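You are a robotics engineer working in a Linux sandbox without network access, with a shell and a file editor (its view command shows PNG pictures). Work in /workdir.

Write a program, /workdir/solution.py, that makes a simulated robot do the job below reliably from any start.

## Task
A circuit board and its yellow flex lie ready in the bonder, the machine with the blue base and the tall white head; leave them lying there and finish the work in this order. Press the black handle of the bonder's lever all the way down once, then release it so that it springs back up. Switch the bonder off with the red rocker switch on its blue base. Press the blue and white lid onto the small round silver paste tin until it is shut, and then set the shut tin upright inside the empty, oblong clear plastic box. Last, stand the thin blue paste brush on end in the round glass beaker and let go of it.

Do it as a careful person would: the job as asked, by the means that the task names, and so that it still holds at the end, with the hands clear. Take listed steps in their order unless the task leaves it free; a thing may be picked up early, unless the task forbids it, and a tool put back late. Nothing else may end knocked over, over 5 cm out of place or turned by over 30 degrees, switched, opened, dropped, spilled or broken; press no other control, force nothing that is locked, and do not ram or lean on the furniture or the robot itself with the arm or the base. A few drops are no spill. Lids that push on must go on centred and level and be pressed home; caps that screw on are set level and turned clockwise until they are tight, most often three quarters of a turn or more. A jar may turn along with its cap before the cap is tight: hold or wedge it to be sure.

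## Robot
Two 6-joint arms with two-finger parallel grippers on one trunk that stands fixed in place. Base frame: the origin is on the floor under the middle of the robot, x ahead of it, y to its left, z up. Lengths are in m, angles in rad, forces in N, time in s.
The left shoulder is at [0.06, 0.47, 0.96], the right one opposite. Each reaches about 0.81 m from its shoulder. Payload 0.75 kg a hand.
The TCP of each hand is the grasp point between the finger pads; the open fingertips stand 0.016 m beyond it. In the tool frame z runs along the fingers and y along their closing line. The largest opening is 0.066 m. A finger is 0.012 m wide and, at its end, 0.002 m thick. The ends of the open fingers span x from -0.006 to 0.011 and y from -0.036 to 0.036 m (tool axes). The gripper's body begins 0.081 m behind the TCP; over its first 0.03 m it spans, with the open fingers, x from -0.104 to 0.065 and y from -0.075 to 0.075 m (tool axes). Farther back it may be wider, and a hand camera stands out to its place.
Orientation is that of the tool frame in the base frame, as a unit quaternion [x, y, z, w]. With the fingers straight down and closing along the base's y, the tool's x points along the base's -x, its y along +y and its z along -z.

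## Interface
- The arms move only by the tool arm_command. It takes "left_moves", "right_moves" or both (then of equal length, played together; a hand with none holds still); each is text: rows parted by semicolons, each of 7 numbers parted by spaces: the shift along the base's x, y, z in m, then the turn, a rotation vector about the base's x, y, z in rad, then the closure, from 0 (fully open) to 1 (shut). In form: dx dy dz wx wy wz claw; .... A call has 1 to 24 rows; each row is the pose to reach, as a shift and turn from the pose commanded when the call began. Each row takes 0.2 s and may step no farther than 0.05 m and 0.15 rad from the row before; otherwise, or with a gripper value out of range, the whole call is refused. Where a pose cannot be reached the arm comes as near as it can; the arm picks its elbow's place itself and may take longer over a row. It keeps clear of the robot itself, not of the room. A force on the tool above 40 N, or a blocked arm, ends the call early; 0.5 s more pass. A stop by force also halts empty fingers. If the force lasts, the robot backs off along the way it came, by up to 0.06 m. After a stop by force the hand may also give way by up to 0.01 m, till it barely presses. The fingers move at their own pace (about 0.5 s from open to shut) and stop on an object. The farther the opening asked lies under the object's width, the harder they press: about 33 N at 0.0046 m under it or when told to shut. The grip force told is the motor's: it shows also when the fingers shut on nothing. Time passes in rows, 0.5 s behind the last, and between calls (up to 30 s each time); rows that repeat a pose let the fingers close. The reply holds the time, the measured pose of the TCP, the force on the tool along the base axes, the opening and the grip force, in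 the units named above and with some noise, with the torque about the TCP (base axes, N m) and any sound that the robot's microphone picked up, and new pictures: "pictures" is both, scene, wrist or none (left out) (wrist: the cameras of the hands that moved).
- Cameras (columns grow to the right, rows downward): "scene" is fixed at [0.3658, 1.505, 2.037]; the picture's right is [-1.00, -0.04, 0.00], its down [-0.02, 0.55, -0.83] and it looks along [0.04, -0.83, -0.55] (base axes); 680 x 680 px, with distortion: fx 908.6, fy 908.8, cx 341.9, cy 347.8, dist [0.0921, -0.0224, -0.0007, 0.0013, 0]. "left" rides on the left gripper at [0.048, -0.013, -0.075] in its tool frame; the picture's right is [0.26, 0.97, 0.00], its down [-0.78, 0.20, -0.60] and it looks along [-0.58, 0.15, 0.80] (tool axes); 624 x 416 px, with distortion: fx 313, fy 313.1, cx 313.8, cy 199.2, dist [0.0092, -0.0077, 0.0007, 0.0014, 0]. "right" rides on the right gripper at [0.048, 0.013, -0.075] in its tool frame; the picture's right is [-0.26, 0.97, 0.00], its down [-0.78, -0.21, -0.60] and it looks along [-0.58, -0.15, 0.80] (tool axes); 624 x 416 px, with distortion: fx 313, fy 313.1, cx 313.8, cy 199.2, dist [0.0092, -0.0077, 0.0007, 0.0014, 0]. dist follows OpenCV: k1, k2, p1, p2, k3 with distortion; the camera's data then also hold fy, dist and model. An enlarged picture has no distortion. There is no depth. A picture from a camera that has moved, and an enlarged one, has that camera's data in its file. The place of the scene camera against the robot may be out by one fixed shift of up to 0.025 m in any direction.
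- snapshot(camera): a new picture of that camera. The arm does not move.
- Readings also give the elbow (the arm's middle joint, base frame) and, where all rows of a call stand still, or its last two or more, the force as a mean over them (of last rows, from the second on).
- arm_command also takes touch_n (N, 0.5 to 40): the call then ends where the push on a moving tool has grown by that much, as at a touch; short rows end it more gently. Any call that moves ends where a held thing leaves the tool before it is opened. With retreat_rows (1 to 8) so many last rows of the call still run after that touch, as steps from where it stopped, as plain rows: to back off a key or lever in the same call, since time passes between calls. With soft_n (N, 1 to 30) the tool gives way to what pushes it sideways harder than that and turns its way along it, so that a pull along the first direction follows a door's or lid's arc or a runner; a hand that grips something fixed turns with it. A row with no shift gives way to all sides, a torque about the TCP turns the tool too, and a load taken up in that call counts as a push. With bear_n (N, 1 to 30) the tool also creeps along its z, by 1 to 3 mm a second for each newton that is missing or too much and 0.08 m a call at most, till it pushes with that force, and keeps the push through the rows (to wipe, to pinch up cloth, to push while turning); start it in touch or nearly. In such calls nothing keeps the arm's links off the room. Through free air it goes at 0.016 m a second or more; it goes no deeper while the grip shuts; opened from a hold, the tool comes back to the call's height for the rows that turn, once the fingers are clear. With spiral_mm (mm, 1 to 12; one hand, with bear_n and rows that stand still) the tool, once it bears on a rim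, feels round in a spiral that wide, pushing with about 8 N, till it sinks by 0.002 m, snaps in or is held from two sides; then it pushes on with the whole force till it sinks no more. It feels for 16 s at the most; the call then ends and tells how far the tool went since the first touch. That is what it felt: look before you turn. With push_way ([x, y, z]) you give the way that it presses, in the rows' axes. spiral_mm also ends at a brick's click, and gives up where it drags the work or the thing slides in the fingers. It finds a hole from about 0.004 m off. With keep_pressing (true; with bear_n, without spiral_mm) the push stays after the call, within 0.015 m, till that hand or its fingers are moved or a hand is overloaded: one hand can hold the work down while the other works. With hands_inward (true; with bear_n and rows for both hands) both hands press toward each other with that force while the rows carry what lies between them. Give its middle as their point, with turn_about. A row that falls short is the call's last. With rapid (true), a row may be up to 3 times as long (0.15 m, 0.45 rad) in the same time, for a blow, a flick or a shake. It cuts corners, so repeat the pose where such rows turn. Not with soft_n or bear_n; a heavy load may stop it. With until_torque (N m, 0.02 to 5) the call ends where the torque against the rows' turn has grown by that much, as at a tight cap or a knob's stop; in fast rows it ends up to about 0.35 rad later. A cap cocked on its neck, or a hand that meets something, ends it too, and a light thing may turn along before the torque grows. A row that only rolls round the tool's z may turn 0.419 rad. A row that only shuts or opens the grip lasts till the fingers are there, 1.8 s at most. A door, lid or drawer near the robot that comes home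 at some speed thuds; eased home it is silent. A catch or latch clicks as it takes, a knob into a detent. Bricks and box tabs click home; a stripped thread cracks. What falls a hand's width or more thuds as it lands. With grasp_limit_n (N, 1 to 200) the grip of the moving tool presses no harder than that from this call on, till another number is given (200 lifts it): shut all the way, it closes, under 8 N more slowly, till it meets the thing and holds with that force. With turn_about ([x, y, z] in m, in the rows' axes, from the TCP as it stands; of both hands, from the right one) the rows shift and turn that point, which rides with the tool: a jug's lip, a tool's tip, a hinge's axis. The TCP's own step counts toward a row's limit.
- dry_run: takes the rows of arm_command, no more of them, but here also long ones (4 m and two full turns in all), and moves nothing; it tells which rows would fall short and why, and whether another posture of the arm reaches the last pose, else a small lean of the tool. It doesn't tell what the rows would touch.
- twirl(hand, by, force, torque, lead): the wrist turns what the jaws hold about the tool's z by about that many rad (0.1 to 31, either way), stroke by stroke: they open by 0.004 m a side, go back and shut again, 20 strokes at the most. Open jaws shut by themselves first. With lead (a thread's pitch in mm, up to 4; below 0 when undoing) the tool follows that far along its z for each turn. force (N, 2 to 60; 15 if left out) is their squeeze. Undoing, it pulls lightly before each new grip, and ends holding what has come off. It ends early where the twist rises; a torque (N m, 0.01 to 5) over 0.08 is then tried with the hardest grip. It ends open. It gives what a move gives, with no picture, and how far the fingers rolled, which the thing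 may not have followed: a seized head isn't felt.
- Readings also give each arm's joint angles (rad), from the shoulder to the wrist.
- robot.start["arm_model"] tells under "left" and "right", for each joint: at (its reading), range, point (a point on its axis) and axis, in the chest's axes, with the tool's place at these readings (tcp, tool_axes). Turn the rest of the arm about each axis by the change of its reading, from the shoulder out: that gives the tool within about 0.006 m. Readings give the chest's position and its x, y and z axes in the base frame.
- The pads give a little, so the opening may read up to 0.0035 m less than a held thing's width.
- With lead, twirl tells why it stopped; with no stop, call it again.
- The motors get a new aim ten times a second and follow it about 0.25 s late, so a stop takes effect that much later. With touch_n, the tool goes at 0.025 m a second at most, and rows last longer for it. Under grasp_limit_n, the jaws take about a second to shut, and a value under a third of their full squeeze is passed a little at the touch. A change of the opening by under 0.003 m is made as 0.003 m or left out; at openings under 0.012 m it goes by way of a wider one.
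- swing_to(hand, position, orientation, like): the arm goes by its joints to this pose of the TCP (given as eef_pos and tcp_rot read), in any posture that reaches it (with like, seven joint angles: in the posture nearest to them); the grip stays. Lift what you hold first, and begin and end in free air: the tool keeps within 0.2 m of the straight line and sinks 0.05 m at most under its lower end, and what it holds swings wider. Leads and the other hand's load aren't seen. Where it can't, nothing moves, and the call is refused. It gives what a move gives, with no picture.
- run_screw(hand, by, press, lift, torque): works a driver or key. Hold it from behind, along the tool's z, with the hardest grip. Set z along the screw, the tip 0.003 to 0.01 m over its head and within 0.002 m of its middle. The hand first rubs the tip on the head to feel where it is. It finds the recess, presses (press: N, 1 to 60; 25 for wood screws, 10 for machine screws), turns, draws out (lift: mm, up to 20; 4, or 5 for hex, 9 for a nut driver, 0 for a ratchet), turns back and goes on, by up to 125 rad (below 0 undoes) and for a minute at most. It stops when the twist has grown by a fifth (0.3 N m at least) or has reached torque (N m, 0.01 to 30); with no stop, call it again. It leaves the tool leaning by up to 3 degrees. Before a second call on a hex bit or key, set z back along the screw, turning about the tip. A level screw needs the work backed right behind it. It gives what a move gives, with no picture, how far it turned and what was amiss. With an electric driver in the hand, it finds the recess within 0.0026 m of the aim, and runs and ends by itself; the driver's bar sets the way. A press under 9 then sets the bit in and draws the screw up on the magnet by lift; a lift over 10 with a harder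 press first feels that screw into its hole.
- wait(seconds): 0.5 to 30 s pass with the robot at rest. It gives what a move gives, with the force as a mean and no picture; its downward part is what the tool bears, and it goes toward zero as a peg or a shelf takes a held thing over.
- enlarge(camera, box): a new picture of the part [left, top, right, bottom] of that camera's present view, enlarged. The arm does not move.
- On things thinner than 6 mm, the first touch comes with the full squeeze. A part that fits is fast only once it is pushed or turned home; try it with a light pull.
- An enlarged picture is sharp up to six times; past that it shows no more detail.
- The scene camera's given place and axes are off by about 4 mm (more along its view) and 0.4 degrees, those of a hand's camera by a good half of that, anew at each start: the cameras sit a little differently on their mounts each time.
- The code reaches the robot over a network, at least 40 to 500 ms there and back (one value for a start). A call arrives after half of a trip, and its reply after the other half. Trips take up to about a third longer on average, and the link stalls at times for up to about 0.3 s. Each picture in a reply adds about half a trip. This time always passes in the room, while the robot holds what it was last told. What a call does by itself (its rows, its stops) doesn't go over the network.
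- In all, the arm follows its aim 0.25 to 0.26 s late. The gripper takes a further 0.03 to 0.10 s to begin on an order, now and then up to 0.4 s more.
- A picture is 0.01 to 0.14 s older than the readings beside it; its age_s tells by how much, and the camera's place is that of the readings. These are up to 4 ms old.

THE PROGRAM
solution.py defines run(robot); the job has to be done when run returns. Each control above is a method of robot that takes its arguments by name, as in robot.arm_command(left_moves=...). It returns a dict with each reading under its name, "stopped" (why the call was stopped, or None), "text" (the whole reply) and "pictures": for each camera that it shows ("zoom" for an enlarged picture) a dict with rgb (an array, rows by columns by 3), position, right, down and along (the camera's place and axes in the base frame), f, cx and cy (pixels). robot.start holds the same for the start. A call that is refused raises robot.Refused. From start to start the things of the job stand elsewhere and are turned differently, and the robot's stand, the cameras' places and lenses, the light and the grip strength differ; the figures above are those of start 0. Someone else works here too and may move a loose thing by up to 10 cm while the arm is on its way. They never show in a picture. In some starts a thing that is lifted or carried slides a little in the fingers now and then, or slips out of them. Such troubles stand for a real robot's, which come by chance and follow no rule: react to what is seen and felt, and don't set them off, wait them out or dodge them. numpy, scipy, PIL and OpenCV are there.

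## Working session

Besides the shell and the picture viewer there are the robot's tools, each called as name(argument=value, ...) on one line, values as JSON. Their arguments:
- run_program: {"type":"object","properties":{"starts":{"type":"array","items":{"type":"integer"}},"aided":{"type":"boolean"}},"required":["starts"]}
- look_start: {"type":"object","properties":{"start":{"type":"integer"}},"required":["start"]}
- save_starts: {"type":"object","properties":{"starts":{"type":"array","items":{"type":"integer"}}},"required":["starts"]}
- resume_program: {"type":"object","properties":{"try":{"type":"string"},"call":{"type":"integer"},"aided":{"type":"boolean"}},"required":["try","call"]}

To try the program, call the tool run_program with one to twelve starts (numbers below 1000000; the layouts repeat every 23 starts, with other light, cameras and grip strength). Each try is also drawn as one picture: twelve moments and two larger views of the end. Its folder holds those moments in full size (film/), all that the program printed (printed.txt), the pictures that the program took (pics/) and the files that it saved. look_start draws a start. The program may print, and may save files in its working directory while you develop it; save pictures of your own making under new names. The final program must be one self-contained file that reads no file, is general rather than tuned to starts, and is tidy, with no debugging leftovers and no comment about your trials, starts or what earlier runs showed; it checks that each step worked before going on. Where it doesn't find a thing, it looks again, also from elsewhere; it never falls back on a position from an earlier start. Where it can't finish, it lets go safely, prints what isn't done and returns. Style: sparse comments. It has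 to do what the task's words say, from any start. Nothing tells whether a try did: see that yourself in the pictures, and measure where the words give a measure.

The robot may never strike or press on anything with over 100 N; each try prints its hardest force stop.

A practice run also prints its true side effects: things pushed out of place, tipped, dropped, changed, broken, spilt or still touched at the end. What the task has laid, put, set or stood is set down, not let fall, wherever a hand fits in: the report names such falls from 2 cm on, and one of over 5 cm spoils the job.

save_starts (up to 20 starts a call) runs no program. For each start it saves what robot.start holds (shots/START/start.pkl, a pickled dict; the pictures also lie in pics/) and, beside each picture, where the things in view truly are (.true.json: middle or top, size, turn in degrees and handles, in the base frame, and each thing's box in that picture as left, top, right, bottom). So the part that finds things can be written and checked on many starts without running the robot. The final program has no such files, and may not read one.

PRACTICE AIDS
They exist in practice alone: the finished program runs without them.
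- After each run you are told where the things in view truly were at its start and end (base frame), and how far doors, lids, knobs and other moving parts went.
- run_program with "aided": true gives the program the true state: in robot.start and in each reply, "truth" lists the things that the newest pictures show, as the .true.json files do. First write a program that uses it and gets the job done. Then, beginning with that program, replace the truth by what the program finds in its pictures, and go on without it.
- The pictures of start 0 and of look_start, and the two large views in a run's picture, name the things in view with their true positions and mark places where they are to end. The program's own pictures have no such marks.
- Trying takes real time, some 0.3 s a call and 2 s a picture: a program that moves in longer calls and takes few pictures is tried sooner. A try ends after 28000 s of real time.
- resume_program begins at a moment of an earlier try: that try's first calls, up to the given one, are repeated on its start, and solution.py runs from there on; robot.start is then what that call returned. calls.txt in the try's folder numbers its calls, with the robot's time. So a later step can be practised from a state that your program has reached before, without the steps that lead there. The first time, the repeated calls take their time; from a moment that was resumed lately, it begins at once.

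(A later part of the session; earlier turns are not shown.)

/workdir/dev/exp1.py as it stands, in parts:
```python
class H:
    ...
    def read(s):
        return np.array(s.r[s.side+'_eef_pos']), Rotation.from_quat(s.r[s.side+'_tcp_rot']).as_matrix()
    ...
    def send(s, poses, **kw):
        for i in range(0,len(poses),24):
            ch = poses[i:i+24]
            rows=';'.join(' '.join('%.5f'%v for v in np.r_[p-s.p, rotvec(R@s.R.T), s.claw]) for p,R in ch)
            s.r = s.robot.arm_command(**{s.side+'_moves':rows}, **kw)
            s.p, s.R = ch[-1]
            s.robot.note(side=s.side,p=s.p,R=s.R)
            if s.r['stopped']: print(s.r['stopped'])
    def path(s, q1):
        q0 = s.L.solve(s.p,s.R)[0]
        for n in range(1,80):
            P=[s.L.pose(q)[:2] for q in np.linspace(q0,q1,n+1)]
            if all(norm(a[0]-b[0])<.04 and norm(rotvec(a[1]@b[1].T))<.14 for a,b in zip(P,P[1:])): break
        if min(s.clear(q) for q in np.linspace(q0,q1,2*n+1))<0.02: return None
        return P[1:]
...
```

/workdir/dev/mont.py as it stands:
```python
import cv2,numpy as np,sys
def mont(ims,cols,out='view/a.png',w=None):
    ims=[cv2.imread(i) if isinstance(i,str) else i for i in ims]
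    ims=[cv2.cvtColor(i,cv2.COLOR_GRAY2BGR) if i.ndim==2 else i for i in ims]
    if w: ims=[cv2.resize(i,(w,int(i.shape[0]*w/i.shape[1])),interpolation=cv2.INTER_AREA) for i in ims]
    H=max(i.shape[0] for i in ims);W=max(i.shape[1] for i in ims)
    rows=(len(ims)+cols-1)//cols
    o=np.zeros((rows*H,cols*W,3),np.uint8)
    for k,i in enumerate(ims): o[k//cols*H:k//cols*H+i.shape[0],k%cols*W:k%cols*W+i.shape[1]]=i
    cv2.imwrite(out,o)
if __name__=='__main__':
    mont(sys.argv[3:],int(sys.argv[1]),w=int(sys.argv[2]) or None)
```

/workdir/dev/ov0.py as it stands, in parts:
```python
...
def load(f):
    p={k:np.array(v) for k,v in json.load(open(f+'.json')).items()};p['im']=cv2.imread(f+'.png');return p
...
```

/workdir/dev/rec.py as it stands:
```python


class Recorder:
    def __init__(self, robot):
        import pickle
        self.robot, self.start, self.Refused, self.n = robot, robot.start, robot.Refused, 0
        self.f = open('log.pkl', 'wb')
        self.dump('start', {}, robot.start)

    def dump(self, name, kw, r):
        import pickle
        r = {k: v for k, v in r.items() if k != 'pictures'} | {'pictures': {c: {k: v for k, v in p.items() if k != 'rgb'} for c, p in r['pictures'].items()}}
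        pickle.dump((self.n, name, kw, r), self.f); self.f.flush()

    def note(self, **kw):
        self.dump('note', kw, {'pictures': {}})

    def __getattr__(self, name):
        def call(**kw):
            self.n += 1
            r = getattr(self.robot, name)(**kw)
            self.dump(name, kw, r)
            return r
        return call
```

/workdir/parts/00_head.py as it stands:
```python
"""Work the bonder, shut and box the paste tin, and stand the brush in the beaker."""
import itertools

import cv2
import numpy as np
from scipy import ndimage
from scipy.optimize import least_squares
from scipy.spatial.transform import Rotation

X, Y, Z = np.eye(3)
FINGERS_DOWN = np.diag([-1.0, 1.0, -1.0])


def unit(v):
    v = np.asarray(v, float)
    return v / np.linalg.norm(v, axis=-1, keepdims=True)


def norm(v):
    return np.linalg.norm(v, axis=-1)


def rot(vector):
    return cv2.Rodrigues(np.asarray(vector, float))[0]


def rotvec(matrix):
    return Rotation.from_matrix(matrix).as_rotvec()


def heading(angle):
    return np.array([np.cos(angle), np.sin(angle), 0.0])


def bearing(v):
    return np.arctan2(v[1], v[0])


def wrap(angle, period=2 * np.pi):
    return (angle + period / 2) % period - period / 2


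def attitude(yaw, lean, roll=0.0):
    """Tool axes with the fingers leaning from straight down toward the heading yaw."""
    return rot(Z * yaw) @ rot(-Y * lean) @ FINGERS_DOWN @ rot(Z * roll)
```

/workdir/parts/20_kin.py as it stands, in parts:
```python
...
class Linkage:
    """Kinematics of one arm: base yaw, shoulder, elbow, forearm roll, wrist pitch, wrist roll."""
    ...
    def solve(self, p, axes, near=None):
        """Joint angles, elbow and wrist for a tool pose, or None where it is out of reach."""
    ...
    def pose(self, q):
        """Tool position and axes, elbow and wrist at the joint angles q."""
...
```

```bash
cd /workdir; cat > dev/util.py <<'E'
import pickle,cv2,numpy as np,glob,os,sys
from mont import mont
np.set_printoptions(precision=2,suppress=True,linewidth=200)
def log(d):
    out=[]
    with open(d+'/log.pkl','rb') as f:
        while True:
            try: out.append(pickle.load(f))
            except EOFError: return out
def pic(d,n,r,cam):
    p=dict(r['pictures'][cam]);f=f'{d}/pics/{n:03d}_{cam}.png'
    p['rgb']=cv2.imread(f)[...,::-1].copy() if os.path.exists(f) else None;return p
E
ls runs/004_start6/pics | wc -l; du -sh runs/004_start6; df -h . | tail -1
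cat > dev/a1.py <<'E'
exec(open('parts/00_head.py').read()+open('parts/20_kin.py').read())
from util import *
d='runs/004_start6';L=log(d)
ims=[];k=0
for n,name,kw,r in L:
    if name=='note': side,cp,cR=kw['side'],kw['p'],kw['R'];r=last
    elif name=='arm_command': last=r;continue
    elif name=='start': continue
    if name in('note','wait') and k<36:
        k+=1
        print(n,name,side,(np.array(r[side+'_eef_pos'])-cp)*1000,np.degrees(rotvec(Rotation.from_quat(r[side+'_tcp_rot']).as_matrix()@cR.T)),r[side+'_contact_force'])
    if name in('snapshot','enlarge') and len(ims)<9:
        ims.append(pic(d,n,r,list(r['pictures'])[0])['rgb'][...,::-1])
        if len(ims)<4: print([t for t in r['truth'] if 'tin' in t['name']], ims[-1].shape)
mont(ims,3,w=520)
E
PYTHONPATH=dev python3 dev/a1.py
```

```text
234
44M	runs/004_start6
/dev/vda        252G  1.6G   80G   2% /Traceback (most recent call last):
  File "/workdir/dev/a1.py", line 1, in <module>
    exec(open('parts/00_head.py').read()+open('parts/20_kin.py').read())
    ~~~~^^^^^^^^^^^^^^^^^^^^^^^^^^^^^^^^^^^^^^^^^^^^^^^^^^^^^^^^^^^^^^^^
  File "<string>", line 4, in <module>
ModuleNotFoundError: No module named 'cv2'
```

View /workdir/view/a.png

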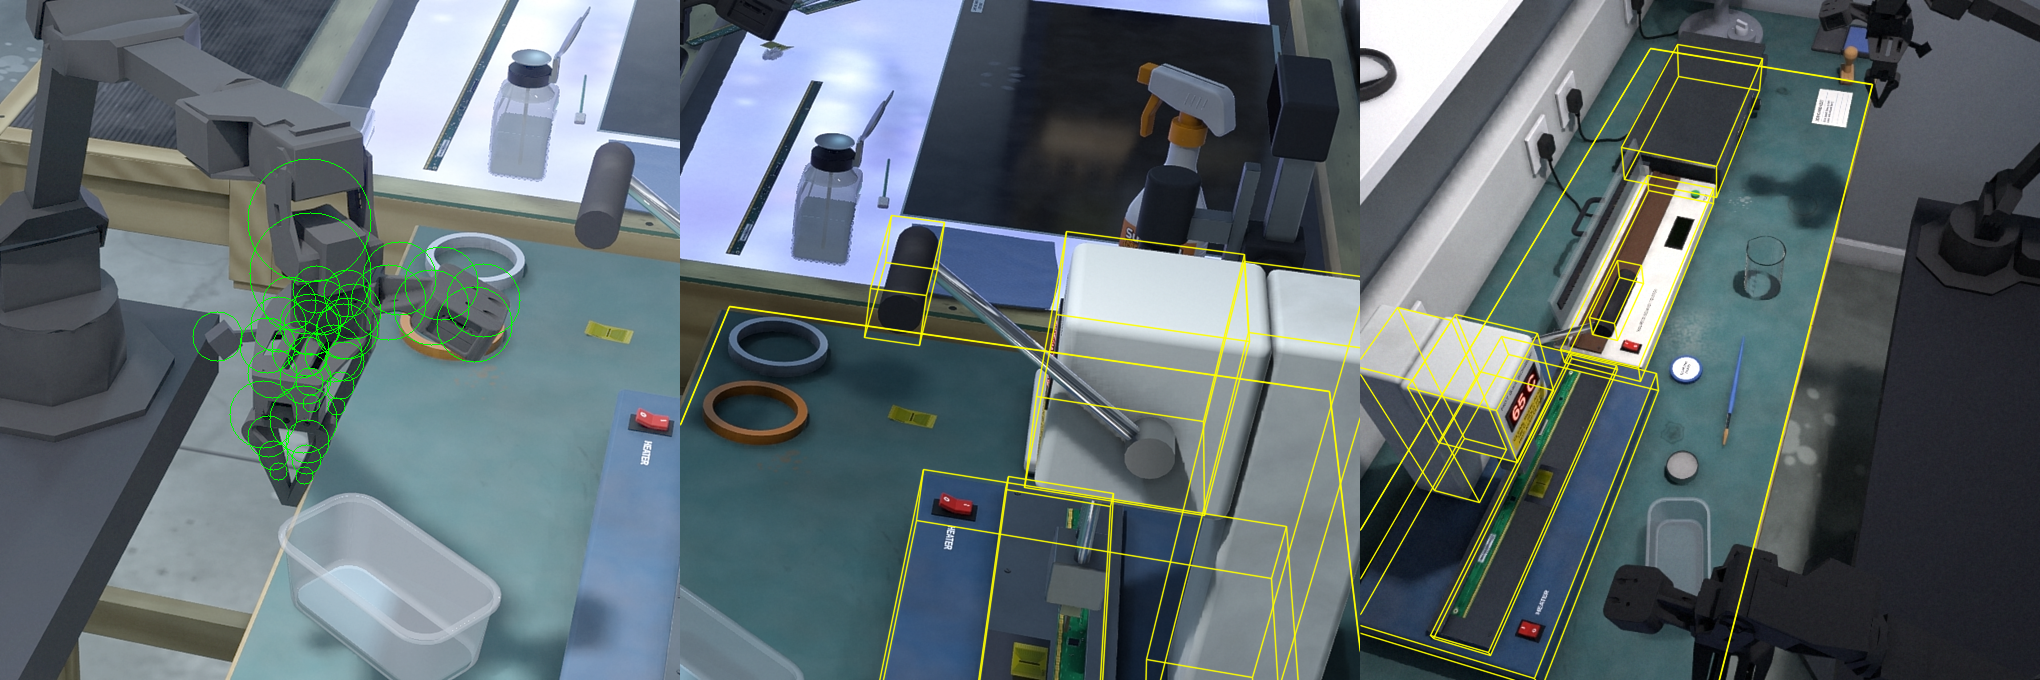

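```bash
cd /workdir; rm view/a.png; python3 dev/a1.py
```

```text
1 note left [-1.52  3.55  2.68] [-0.2   0.01  0.33] [0.9, 0.5, 5.1]
[{'name': 'bonding paste tin', 'centre': [0.38, 0.121, 0.858], 'size': [0.05, 0.05, 0.016], 'yaw': 169.0, 'tilt': 0, 'foot_top_z': [0.85, 0.866]}, {'name': 'paste tin lid', 'centre': [0.46, 0.01, 0.854], 'size': [0.056, 0.056, 0.009], 'yaw': -90.0, 'tilt': 0, 'foot_top_z': [0.85, 0.859]}] (416, 624, 3)
[{'name': 'bonding paste tin', 'centre': [0.38, 0.121, 0.858], 'size': [0.05, 0.05, 0.016], 'yaw': 169.0, 'tilt': 0, 'foot_top_z': [0.85, 0.866]}, {'name': 'paste tin lid', 'centre': [0.46, 0.01, 0.854], 'size': [0.056, 0.056, 0.009], 'yaw': -90.0, 'tilt': 0, 'foot_top_z': [0.85, 0.859]}] (414, 624, 3)
[{'name': 'bonding paste tin', 'centre': [0.38, 0.121, 0.858], 'size': [0.05, 0.05, 0.016], 'yaw': 169.0, 'tilt': 0, 'foot_top_z': [0.85, 0.866]}, {'name': 'paste tin lid', 'centre': [0.46, 0.01, 0.854], 'size': [0.056, 0.056, 0.009], 'yaw': -90.0, 'tilt': 0, 'foot_top_z': [0.85, 0.859]}] (414, 624, 3)
5 note left [-3.62  3.77 -2.03] [ 0.3  -0.38 -0.  ] [-12.0, 11.7, -3.1]Traceback (most recent call last):
  File "/workdir/dev/a1.py", line 13, in <module>
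    ims.append(pic(d,n,r,list(r['pictures'])[0])['rgb'][...,::-1])
               ~~~~~~~~~~~~~~~~~~~~~~~~~~~~~~~~~~~~~~~~^^^^^^^^^^
TypeError: 'NoneType' object is not subscriptable
```

View /workdir/view/a.png

```text
The path /workdir/view/a.png does not exist. Please provide a valid path.
```

```bash
cd /workdir; ls runs/004_start6/pics | grep png | head -16 | tr '\n' ' '; head -12 runs/004_start6/calls.txt | tr '\n' ';'; ls runs/004_start6/pics | grep png | tail -3
```

```text
000_left.png 000_right.png 000_scene.png 002_left.png 003_zoom.png 004_zoom.png 007_left.png 008_zoom.png 009_zoom.png 012_left.png 013_zoom.png 014_zoom.png 019_left.png 020_zoom.png 021_zoom.png 026_left.png 1 4.3 s arm_command;2 4.5 s snapshot;3 4.9 s enlarge;4 5.2 s enlarge;5 7.3 s arm_command;6 7.5 s snapshot;7 7.8 s enlarge;8 8.2 s enlarge;9 11.3 s arm_command;10 11.5 s snapshot;11 11.9 s enlarge;12 12.2 s enlarge;202_right.png
203_zoom.png
204_zoom.png
```

```bash
cd /workdir; cat > dev/util.py <<'E'
import pickle,cv2,numpy as np,glob,os,sys,json
from mont import mont
np.set_printoptions(precision=2,suppress=True,linewidth=200)
def log(d):
    out=[]
    with open(d+'/log.pkl','rb') as f:
        while True:
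            try: out.append(pickle.load(f))
            except Exception: break
    nums=sorted({int(os.path.basename(f).split('_')[0]) for f in glob.glob(d+'/pics/*.png')})
    k=0
    for n,name,kw,r in out:
        if r['pictures']:
            for c,p in r['pictures'].items(): p['file']=f'{d}/pics/{nums[k]:03d}_{c}.png' if k<len(nums) else None
            k+=1
    return out
def pic(r,cam=None):
    p=dict(r['pictures'][cam or list(r['pictures'])[0]])
    p['rgb']=cv2.imread(p['file'])[...,::-1].copy();return p
E
sed -i "s/pic(d,n,r,list(r\['pictures'\])\[0\])/pic(r)/; /len(ims)<4/d" dev/a1.py; python3 dev/a1.py
```

```text
1 note left [-1.52  3.55  2.68] [-0.2   0.01  0.33] [0.9, 0.5, 5.1]
5 note left [-3.62  3.77 -2.03] [ 0.3  -0.38 -0.  ] [-12.0, 11.7, -3.1]
9 note left [ -1.83   0.23 -19.26] [ 2.62  1.41 -0.15] [1.9, -2.3, -7.4]
13 note left [ -2.23  -0.17 -14.56] [2.01 0.86 0.13] [-3.6, 2.2, -6.6]
14 wait left [ -2.03  -0.07 -13.96] [1.89 0.84 0.13] [-2.0, 0.5, -5.2]
15 wait left [ -1.53  -0.27 -12.56] [1.8  0.73 0.25] [0.6, -0.3, -4.7]
19 note left [  1.47   0.23 -14.16] [1.87 0.96 0.11] [14.2, -12.7, 4.0]
20 wait left [  1.17   0.23 -14.16] [1.87 0.96 0.11] [12.2, -11.3, 3.7]
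21 wait left [  0.57   0.43 -13.96] [1.89 0.84 0.13] [9.8, -8.3, 1.0]
25 note left [  0.07  -1.47 -14.96] [2.1  1.   0.12] [13.3, -14.8, 4.1]
26 wait left [ -0.03  -1.27 -14.86] [2.1  1.   0.12] [11.6, -13.3, 3.5]
27 wait left [ -0.03  -0.87 -14.56] [1.99 0.98 0.12] [9.6, -11.2, 1.7]
31 note left [ -1.33   1.73 -13.46] [1.99 0.98 0.12] [-3.5, 3.8, -5.8]
32 wait left [ -1.23   1.53 -12.86] [1.89 0.84 0.13] [-1.9, 2.7, -4.4]
33 wait left [ -1.13   0.83 -11.76] [1.69 0.69 0.14] [-0.2, 0.3, -3.6]
37 note left [ -0.83   0.53 -12.56] [1.69 0.69 0.14] [-4.8, 4.6, -8.5]
38 wait left [ -0.63   0.43 -11.96] [1.58 0.66 0.02] [-3.5, 2.8, -6.0]
39 wait left [ -0.53   0.23 -11.36] [1.49 0.52 0.03] [2.7, -2.8, -1.5]
43 note left [-0.33  0.13 -8.06] [1.39 0.41 0.16] [8.9, -7.8, 5.6]
44 wait left [-0.43  0.23 -8.26] [1.51 0.43 0.16] [7.6, -6.4, 4.1]
45 wait left [-0.63  0.43 -8.46] [1.51 0.43 0.16] [5.2, -5.7, 2.4]
49 note left [-2.12  1.97 -5.62] [ 0.99 -0.11  0.12] [-15.0, 23.2, -5.9]
53 note left [ -1.22   3.92 -22.14] [1.97 0.82 0.51] [13.5, -17.9, -1.7]
57 note left [-0.82  3.45 -5.39] [ 0.62 -0.43 -0.09] [-14.7, 22.3, -5.8]
61 note left [-0.64  0.67 -5.16] [0.97 0.06 0.09] [-13.2, 26.7, -4.3]
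65 note left [ -2.79  -0.23 -22.45] [2.36 0.75 0.09] [15.0, -24.0, 2.9]
69 note left [-0.75  0.55 -4.43] [ 0.98 -0.04  0.14] [2.5, -7.3, 5.0]
73 note left [ -4.37   3.38 -11.43] [ 2.08  0.42 -0.06] [8.0, -14.9, -2.7]
77 note left [ -1.08  -0.93 -15.72] [ 1.44  2.54 -0.12] [3.6, -3.1, -3.4]
81 note left [-2.17  0.8  -5.25] [ 1.11  0.1  -0.  ] [-12.2, 19.2, -3.8]
82 note left [-2.17  0.7  -5.35] [ 1.11  0.1  -0.  ] [-9.7, 15.0, -2.1]
86 note left [  0.26   2.07 -19.95] [2.07 0.51 0.18] [12.9, -20.6, 2.2]
90 note left [ -2.64   0.47 -20.04] [ 2.19  0.85 -0.35] [12.0, -19.3, 0.2]
94 note left [-1.06  3.58 -2.91] [ 0.28 -0.26  0.45] [-10.3, 17.5, -3.8]
98 note left [ -4.38   1.93 -16.06] [1.29 1.75 0.21] [14.2, -12.6, 0.4]
102 note left [ 4.6 -1.6 -2. ] [-0.35  0.23 -0.57] [11.2, -0.5, 7.5]
```

View /workdir/view/a.png

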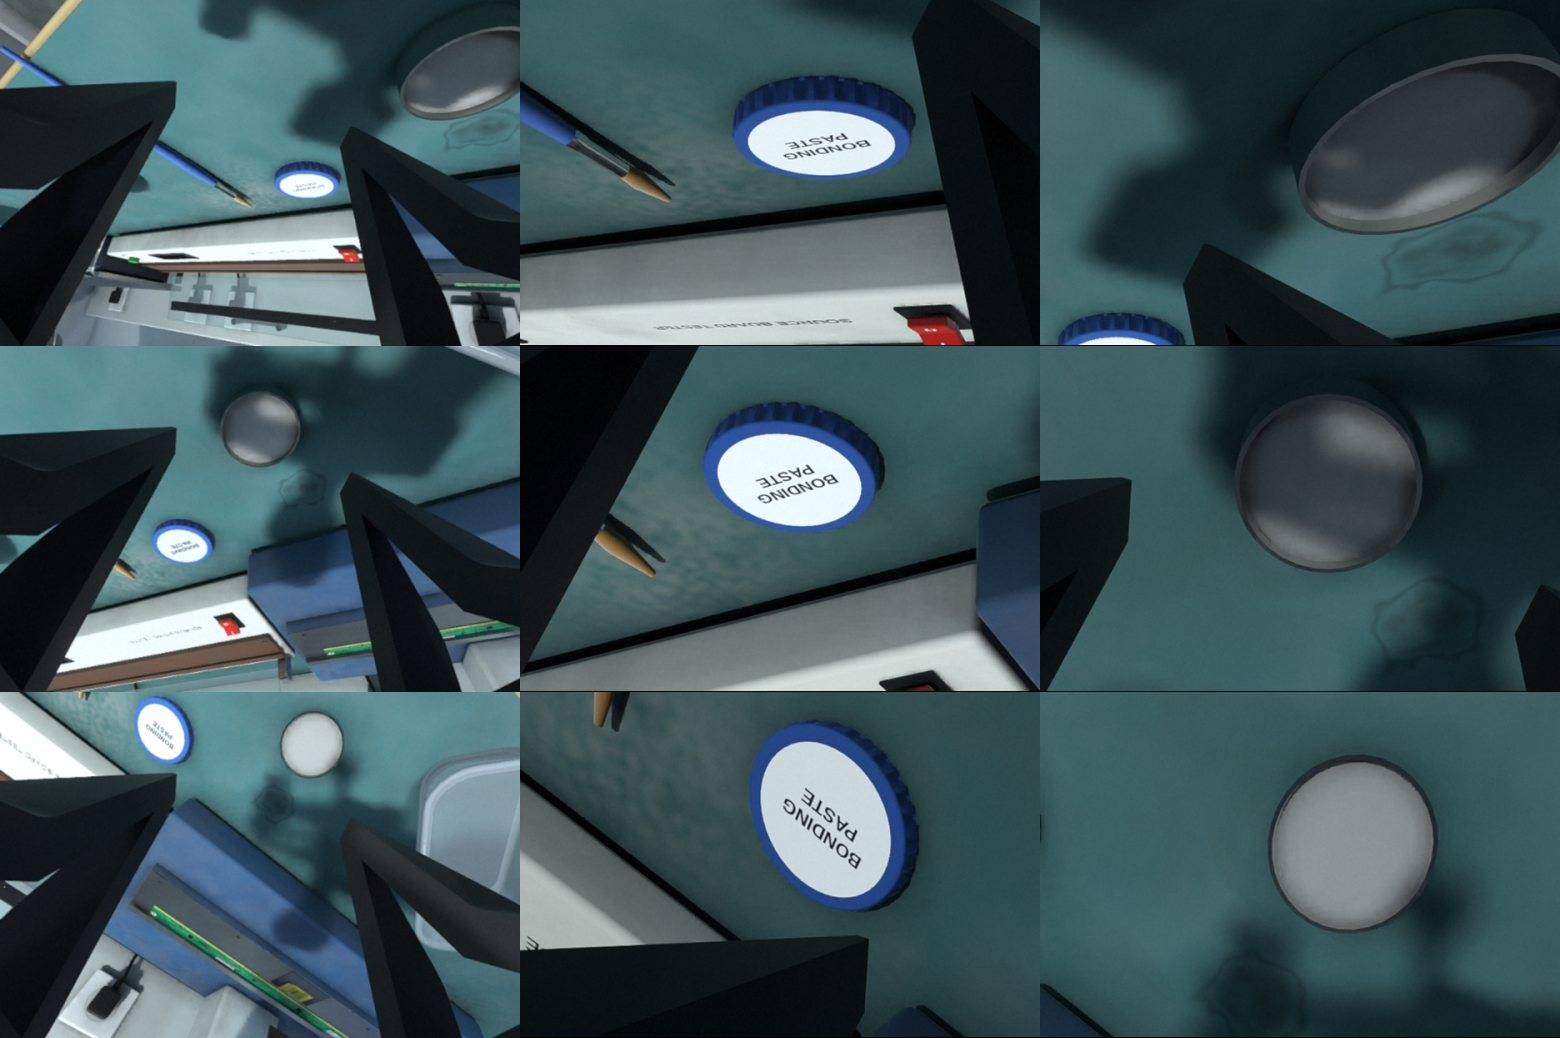

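```bash
cd /workdir; cat > dev/a2.py <<'E'
exec(open('parts/00_head.py').read()+open('parts/20_kin.py').read())
from util import *
np.set_printoptions(precision=4)
d='runs/004_start6';L=log(d)
S=L[0][3]
def jac(K,q):
    p,R=K.pose(q)[:2];J=[]
    for e in np.eye(6)*1e-5:
        p2,R2=K.pose(q+e)[:2];J.append(np.r_[p2-p,rotvec(R2@R.T)]/1e-5)
    return np.array(J).T
for sd in ['left','right']:
    K=Linkage(S['arm_model'][sd],S['chest position']);D=[]
    p0=np.array(S[sd+'_eef_pos']);R0=Rotation.from_quat(S[sd+'_tcp_rot']).as_matrix()
    for n,name,kw,r in L:
        if name=='note': side,cp,cR=kw['side'],kw['p'],kw['R'];r=last
        elif name=='arm_command': last=r;continue
        elif name!='wait': continue
        if side!=sd: continue
        q=np.delete(r[sd+'_joint angles'],2)*K.signs
        p,R,e,w=K.pose(q)
        qc=K.solve(cp-p0+[.3,.47*np.sign(p0[1]),1.16],cR@R0.T@FINGERS_DOWN,q)
        if qc is None: continue
        J=jac(K,q);tau=J.T@np.r_[r[sd+'_contact_force'],r[sd+'_moment']]
        hz=lambda q:np.array([K.pose(q)[2][2],K.pose(q)[3][2],K.pose(q)[1][2,2],K.pose(q)[1][2,0]])
        G=np.array([(hz(q+e)-hz(q))/1e-5 for e in np.eye(6)*1e-5])
        D.append((qc[0]-q,tau,G,p-r[sd+'_eef_pos'],q))
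    E,T,G,F,Q=[np.array(x) for x in zip(*D)]
    print(sd,len(E),'fk err',F.mean(0),F.std(0))
    for j in range(6):
        cols={0:[],1:[0,1,2],2:[1,2],3:[2,3],4:[2,3],5:[3]}[j]
        A=np.c_[T[:,j],np.ones(len(E)),G[:,j][:,cols]];x=np.linalg.lstsq(A,E[:,j],rcond=None)[0]
        print(j,'kp %.1f'%(-1/x[0]),x[1:],'res %.4f'%(A@x-E[:,j]).std(),'e',E[:,j].min().round(4),E[:,j].max().round(4),'tau',T[:,j].min().round(2),T[:,j].max().round(2))
E
python3 dev/a2.py
```

```text
left 36 fk err [-0.      0.0002  0.    ] [0.0003 0.0002 0.0003]
0 kp 597.2 [0.0032] res 0.0025 e -0.0029 0.0099 tau -0.72 2.97
1 kp -447.1 [ 0.1133 -0.5911  0.5206 -0.0295] res 0.0128 e -0.0454 0.0097 tau -2.24 3.78
2 kp 884.2 [-0.0699 -0.2085 -0.007 ] res 0.0077 e -0.0296 0.0141 tau -6.51 6.52
3 kp 287.0 [-0.003   0.0131  0.0059] res 0.0025 e -0.0117 0.0057 tau -0.23 0.4
4 kp -1610.9 [-0.0046  0.0225  0.0126] res 0.0045 e -0.0106 0.0146 tau -5.24 5.55
5 kp 23.6 [ 0.0039 -0.0046] res 0.0038 e -0.0038 0.012 tau -0.06 0.08
right 29 fk err [-0.0001  0.0002  0.    ] [0.0003 0.0002 0.0004]
0 kp 1710.6 [-0.0005] res 0.0023 e -0.0074 0.003 tau -2.23 2.27
1 kp -324.8 [-0.186   0.504  -0.5579  0.0071] res 0.0107 e -0.0389 0.0216 tau -2.61 3.75
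2 kp 478.4 [-0.0498 -0.0933 -0.0294] res 0.0104 e -0.0588 0.0117 tau -6.18 6.2
3 kp -349.9 [ 0.0032 -0.0017  0.0048] res 0.0026 e -0.0039 0.0097 tau -0.69 0.79
4 kp -653.6 [-0.0021  0.0318  0.0176] res 0.0048 e -0.0189 0.0259 tau -4.92 5.07
5 kp -44.7 [-0.0043  0.0177] res 0.0045 e -0.0152 0.0081 tau -0.09 0.1
```

```bash
cd /workdir; cat >> dev/a2.py <<'E'
    if sd=='left':
        np.set_printoptions(precision=1)
        for i in range(len(E)): print(i,'e',(E[i]*1000).round().astype(int),'dq',((Q[i]-Q[i-1])*1000).round().astype(int),'tau',T[i][:3],'q',(Q[i][1:3]*100).astype(int))
E
python3 dev/a2.py | grep ' dq '
```

```text
0 e [ -3  10 -12   0  -3   2] dq [ -995   632   134   101 -1126  -232] tau [ 0.6 -2.1 -1.3] q [ 31 171]
1 e [  4   8 -27  -8  11   4] dq [ 155   26 -237  -70  543   42] tau [-0.5  1.2  5.1] q [ 33 147]
2 e [  7 -38 -10 -11  -7   1] dq [  61  -94  -51 -121  -33 -932] tau [-0.1  3.8  2. ] q [ 24 142]
3 e [  8 -26 -10 -11  -2  10] dq [  6  -2 -14  -1   0  -2] tau [-0.5  2.7  3. ] q [ 24 141]
4 e [  7 -26  -8 -11  -2  10] dq [ 1  0 -2  0  0  0] tau [-0.5  2.2  2. ] q [ 24 141]
5 e [  7 -26  -6 -11  -2   8] dq [ 0  0 -2  0  0  2] tau [0.1 2.2 1.4] q [ 24 140]
6 e [  0 -34   1 -10  -7   1] dq [ 0 -2  7  0  0  0] tau [ 0.7 -0.4 -5.1] q [ 23 141]
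7 e [  1 -34   1 -10  -7   3] dq [-1  0  0  0  0 -2] tau [ 0.5 -0.4 -4.5] q [ 23 141]
8 e [  1 -32  -1 -10  -5   3] dq [ 0 -2  2  0 -2  0] tau [ 0.7  0.6 -2.9] q [ 23 141]
9 e [  5 -37   3 -12  -8   7] dq [ 3 -5  9  0  0  4] tau [-0.3 -0.4 -5.4] q [ 23 142]
10 e [  5 -37   1 -10  -8   7] dq [ 0  0  2 -2  0  0] tau [-0.4 -0.3 -4.7] q [ 23 142]
11 e [  5 -35   0 -10  -6   7] dq [ 0 -2  1  0 -2  0] tau [-0.3  0.3 -3.6] q [ 23 142]
12 e [  1 -24 -12  -8  -3   3] dq [-3 -1 -1  0  0 -4] tau [0.  2.5 3.2] q [ 22 142]
13 e [  1 -24 -10  -8  -3   3] dq [ 0  0 -2  0  0  0] tau [0.2 1.9 2.2] q [ 22 142]
14 e [  3 -22  -8  -8  -3   3] dq [-2 -2 -2  0  0  0] tau [-0.   1.7  1.4] q [ 22 142]
15 e [  3 -23 -11  -7   1   3] dq [  0   0 -10   0   9  -1] tau [-0.2  3.2  4. ] q [ 22 141]
16 e [  3 -23 -11  -7   1   3] dq [0 0 0 0 0 0] tau [-0.3  2.2  2.7] q [ 22 141]
17 e [  3 -21  -9  -7   1   3] dq [ 0 -2 -2  0  0  0] tau [-0.   0.9 -0.4] q [ 22 141]
18 e [  3 -20   1  -8  -7   4] dq [ 0  0  3  0 -5  0] tau [ 0.5 -1.5 -4.1] q [ 22 141]
19 e [  3 -20  -1  -8  -7   4] dq [0 0 2 0 0 0] tau [ 0.5 -0.9 -3.2] q [ 22 141]
20 e [  3 -20  -3  -8  -5   4] dq [ 0  0  2  0 -2  0] tau [-0.1 -0.4 -2.2] q [ 22 141]
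21 e [  2  -1 -25  -6   9   6] dq [-180  519 -648  307  235 -187] tau [1.6 2.9 6.4] q [74 77]
22 e [ -1 -41 -10  -7   9  11] dq [ -16 -166  522  -92 -274  867] tau [ 0.1 -0.3 -5.5] q [ 57 129]
23 e [  1   3 -30 -10  15  -2] dq [  -3  125 -452 -109  318 -186] tau [0.1 2.8 6.5] q [70 84]
24 e [  1 -21  14  -4 -11  -4] dq [-107  287 -398  465  154 -929] tau [3.  2.8 5. ] q [99 44]
25 e [  8 -45  -1  -9  -1   9] dq [  96 -316  503 -403 -149  932] tau [-0.7 -1.6 -6.5] q [67 94]
26 e [  1 -11   0   2  -6  -1] dq [-286  110 -255  610  -40 -989] tau [-0.6 -2.2 -2.3] q [78 69]
27 e [ 10 -31  -4 -11  -6  12] dq [ 218 -496 1103 -635 -454  802] tau [-0.3  0.2 -4.8] q [ 28 179]
28 e [ -1 -34 -10   6  -2  -2] dq [ 301    9 -546  -64  578 2775] tau [0.1 1.9 0.2] q [ 29 124]
29 e [  3 -14   0  -3 -10   0] dq [ -229   499  -553   240   -91 -3188] tau [1.2 2.1 5. ] q [79 69]
30 e [  3 -14   2  -3 -10   0] dq [ 0  0 -2  0  0  0] tau [0.9 1.3 3.7] q [79 69]
31 e [  0 -37 -13  -9   5   4] dq [ -49 -271  452  -99 -113  656] tau [-0.2 -0.7 -5.8] q [ 52 114]
32 e [  5 -41  -3  -5  -2  -1] dq [  40  -15  115  -25 -203 -115] tau [-0.7 -0.2 -5.5] q [ 51 126]
33 e [  0   3 -21  -7  10   8] dq [-14  54 -80 -47 117 373] tau [0.5 2.2 5.9] q [ 56 118]
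34 e [  4 -31 -14  -2   5   5] dq [ 281 -203  368 -195 -146 1184] tau [ 0.5 -0.5 -5.4] q [ 36 154]
35 e [  4 -19   2   3   6  -4] dq [ 723 -682   32  140  686 -870] tau [-0.2  0.  -3.7] q [-32 158]
```

```bash
cd /workdir; sed -n '1,/^def look/p' dev/exp1.py | head -n -1 > dev/H.py; cat > dev/exp2.py <<'E'
def run(robot):
    robot=Recorder(robot)
    h=H(robot,'left',[lambda P:P[:,2]-.85])
    h.p=np.array([.3,.47,1.16]);h.R=FINGERS_DOWN
    for p,R in (([.45,.0,1.0],attitude(-.85,.6)),([.36,.2,1.0],attitude(-.4,.0))):
        q=h.L.solve(np.array(p),R)[0]
        P=h.path(q);h.send(P)
        for s in (.5,2,5,20,30): robot.wait(seconds=s)
        for d in list(range(1,11))+list(range(9,-11,-1))+list(range(-9,1)):
            h.send([h.L.pose(q+np.array([.003,.006,-.006,.003,.004,.004])*d)[:2]]*2)
        for s in (.5,2,5,20,30): robot.wait(seconds=s)
E
cat parts/00_head.py parts/20_kin.py dev/rec.py dev/H.py dev/exp2.py > solution.py
cat > dev/a3.py <<'E'
exec(open('parts/00_head.py').read()+open('parts/20_kin.py').read())
from util import *
L=log(sorted(glob.glob('runs/*'))[-1]);S=L[0][3];sd='left'
K=Linkage(S['arm_model'][sd],S['chest position']);D=[]
for n,name,kw,r in L:
    if name=='note': side,cp,cR=kw['side'],kw['p'],kw['R'];r=last
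    elif name=='arm_command': last=r;continue
    elif name!='wait': continue
    q=np.delete(r[sd+'_joint angles'],2)*K.signs
    D.append((K.solve(cp,cR,q)[0],q,np.r_[r[sd+'_contact_force'],r[sd+'_moment']]))
C,Q,F=[np.array(x) for x in zip(*D)]
im=np.full((900,1200,3),255,np.uint8);N=len(C)//2
for j in range(6):
    for k in range(2):
        s=slice(k*N,k*N+N)
        for A,col in ((C,(0,0,255)),(Q,(255,0,0))):
            pts=np.c_[np.arange(N)*11+k*600+10,75+150*j-(A[s,j]-C[k*N,j])*1300].astype(np.int32);cv2.polylines(im,[pts],False,col,1,cv2.LINE_AA)
            for p in pts: cv2.circle(im,tuple(p),2,col,-1)
cv2.imwrite('view/a.png',im)
for i in list(range(6))+[15,35]+list(range(N-6,N+6))+[N+15,N+35,2*N-6,2*N-1]: print(i,((C[i]-Q[i])*1000).round(),F[i])
E
```

```text
(no output)
```

run_program(starts=[4], aided=true)

```text
start 4: the program ran to its end; ended at 324 s after 102 calls; force stops 0; side effects: bonder lever was not taken as far as it goes; picture: runs/005_start4/film.png
truly, at the start (base frame, m): bonder lever middle [0.588, 0.165, 1.205], turned to -0.0 degrees (shut 0.0, open 62.0); bonder heater switch middle [0.575, 0.44, 0.906], turned to 9.0 degrees (shut -9.0, open 9.0); bonding paste tin middle [0.461, 0.141, 0.858], turned 34.0 degrees; chip box top [0.42, 0.291, 0.854], turned -74.0 degrees; paste brush middle [0.421, -0.027, 0.855], turned 96.0 degrees; lab beaker middle [0.43, -0.267, 0.897], turned 157.0 degrees; heat tape roll middle [0.39, 0.61, 0.855], turned -90.0 degrees; lidded parts box middle [0.42, 0.291, 0.88], turned -74.0 degrees; test button middle [0.606, -0.425, 0.894], slid to -0.0 (shut 0.0, open 0.003); clear tape roll middle [0.39, 0.73, 0.856], turned -90.0 degrees; curled end of the flex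 middle [0.512, 0.651, 0.851], turned to 1.3 degrees (shut 0.0, open 80.0); middle of the flex middle [0.525, 0.65, 0.85], turned to 0.0 degrees (shut 0.0, open 80.0); driver flex middle [0.538, 0.649, 0.85], turned 175.0 degrees; bonder head middle [0.66, 0.25, 1.021], slid to 0.0 (shut 0.0, open 0.043)
truly, at the end (base frame, m): bonder lever middle [0.588, 0.165, 1.205], turned to -0.0 degrees (shut 0.0, open 62.0); bonder heater switch middle [0.575, 0.44, 0.906], turned to 9.0 degrees (shut -9.0, open 9.0); bonding paste tin middle [0.461, 0.141, 0.858], turned 34.0 degrees; chip box top [0.42, 0.291, 0.854], turned -74.0 degrees; paste brush middle [0.421, -0.027, 0.855], turned 96.0 degrees; lab beaker middle [0.43, -0.267, 0.897], turned 157.0 degrees; lidded parts box middle [0.42, 0.291, 0.88], turned -74.0 degrees; curled end of the flex middle [0.642, 0.237, 0.915], turned to 1.3 degrees (shut 0.0, open 80.0); middle of the flex middle [0.642, 0.25, 0.913], turned to 0.0 degrees (shut 0.0, open 80.0); driver flex middle [0.642, 0.263, 0.913], turned -90.0 degrees; bonder head middle [0.66, 0.25, 1.021], slid to 0.0 (shut 0.0, open 0.043); paste tin lid middle [0.51, -0.04, 0.854], turned -90.0 degrees; SB-3227 source board middle [0.668, 0.25, 0.913], turned -90.0 degrees; bonder middle [0.683, 0.25, 1.03], turned -90.0 degrees; tester power switch middle [0.605, -0.035, 0.896], turned to -9.0 degrees (shut -9.0, open 9.0); test button middle [0.606, -0.425, 0.894], slid to -0.0 (shut 0.0, open 0.003)
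truly, parts that move: bonder lever turns from 0 (shut) to 62 (open) degrees: -0 at the start, -0 to -0 on the way, -0 at the end; bonder heater switch turns from -9 (shut) to 9 (open) degrees: 9 at the start, 9 to 9 on the way, 9 at the end; test button slides from 0 (shut) to 3 (open) mm: -0 at the start, -0 to -0 on the way, -0 at the end; curled end of the flex turns from 0 (shut) to 80 (open) degrees: 1.3 at the start, 1.3 to 1.3 on the way, 1.3 at the end; middle of the flex turns from 0 (shut) to 80 (open) degrees: 0 at the start, 0 to 0 on the way, 0 at the end; bonder head slides from 0 (shut) to 43 (open) mm: 0 at the start, 0 to 0 on the way, 0 at the end; tester power switch turns from -9 (shut) to 9 (open) degrees: -9 at the start, -9 to -9 on the way, -9 at the end
```

```bash
cd /workdir; rm view/a.png; python3 dev/a3.py
```

```text
0 [  1.   8. -33.  -5.   2.  -4.] [-13.9   17.2   -3.3    0.22   0.17  -0.01]
1 [  1.   6. -29.  -5.   2.  -4.] [-13.4   17.1   -5.1   -0.16  -0.22  -0.04]
2 [  1.   4. -26.  -5.   2.  -4.] [-12.1   13.9   -4.5   -0.08  -0.19   0.01]
3 [  1.   2. -22.  -5.   0.  -4.] [-7.8  10.3  -1.6  -0.04 -0.11 -0.01]
4 [  1.  -1. -19.  -3.   0.  -4.] [-2.8   3.7  -0.9   0.02 -0.07  0.01]
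5 [  1.  -5. -19.  -3.   0.  -2.] [-0.9   2.    0.8   0.02 -0.05 -0.01]
15 [  5.  -6. -14.   1.  -2.  -2.] [-8.8   9.8   0.1   0.24  0.34  0.05]
35 [ -1. -47.   3.  -2.  -6. -11.] [ 16.7  -18.6    2.7    0.36   0.14  -0.05]
45 [  1. -12.  -6.   2.  -3.  -6.] [-15.6   17.2   -6.    -0.24  -0.23   0.  ]
46 [  1. -12.  -6.   2.  -3.  -6.] [-13.2   14.5   -4.9   -0.21  -0.31   0.  ]
47 [  1. -12.  -5.   2.  -3.  -6.] [-11.2   12.7   -3.4   -0.17  -0.22  -0.01]
48 [  1. -13.  -1.   2.  -3.  -6.] [-6.3   9.5  -2.1  -0.09 -0.17  0.  ]
49 [ -1. -19.   2.   4.  -5.  -6.] [-2.1   3.5   1.   -0.04 -0.03 -0.02]
50 [ -1. -22.   2.   4.  -5.  -7.] [-2.2   1.6   0.5  -0.01  0.    0.01]
51 [  3. -30.  10.  -5.   1.  -9.] [ 12.4  -11.2    1.4   -0.16  -0.31  -0.07]
52 [  3. -28.   5.  -5.  -2.  -9.] [ 12.   -11.5    1.2   -0.15  -0.31  -0.07]
53 [  1. -26.   3.  -5.  -2.  -9.] [10.5  -9.7   0.7  -0.13 -0.25 -0.07]
54 [  1. -25.  -1.  -5.  -2.  -9.] [ 7.9  -7.4  -0.9  -0.08 -0.22 -0.05]
55 [  1. -18.  -2.  -3.  -4.  -9.] [ 4.   -4.   -1.1   0.   -0.08 -0.04]
56 [ -1. -13.  -2.  -3.  -6.  -9.] [ 1.7  -1.3   0.5  -0.01 -0.01 -0.02]
66 [  3.  -0. -19.   2.   6.   1.] [-11.5    9.8   -4.4   -0.17  -0.07   0.03]
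86 [  4. -32.   2.   0.  -2.  -0.] [ 12.3  -12.8    3.5    0.29   0.23   0.  ]
96 [  3.  -0. -16.  -2.   3.  -2.] [-12.2    9.7   -5.4   -0.27  -0.24   0.05]
101 [  1. -11.  -6.  -2.  -0.  -2.] [-2.3   0.7  -0.9   0.   -0.01 -0.02]
```

View /workdir/view/a.png

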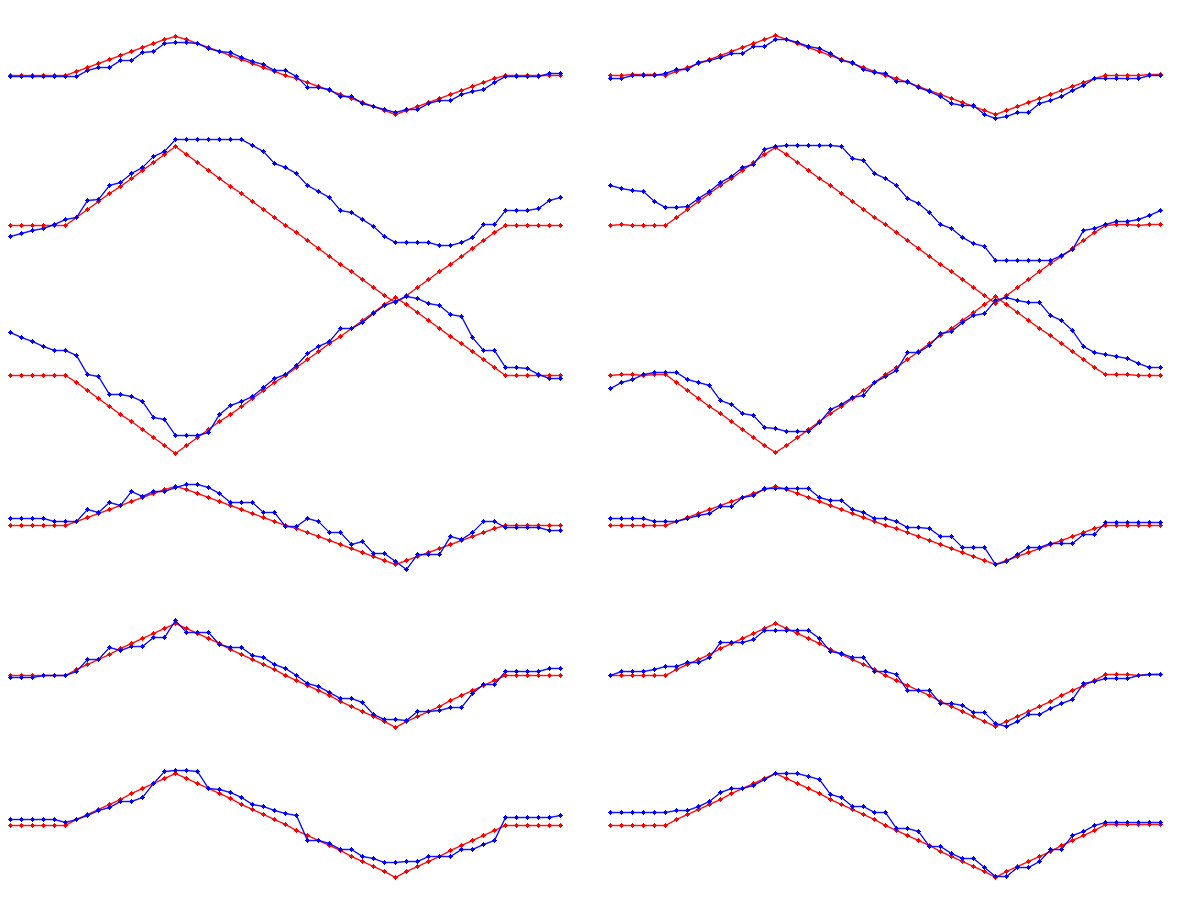

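```bash
cd /workdir; cat > dev/a4.py <<'E'
from util import *
L=log('runs/004_start6');Zs=[r for n,name,kw,r in L if name=='enlarge'][1::2]
ims=[]
for i in [0,1,2,9,12,15,23,34]:
    im=pic(Zs[i])['rgb'];f=np.log(cv2.GaussianBlur(im.astype(np.float32),(0,0),1)+4)
    ims+=[(255*(im[...,::-1]/255)**.6).astype(np.uint8)[:,90:540],np.clip((f[...,0]-f[...,1])*300+220,0,255).astype(np.uint8)[:,90:540]]
mont(ims,4,w=380)
E
python3 dev/a4.py
```

```text
(no output)
```

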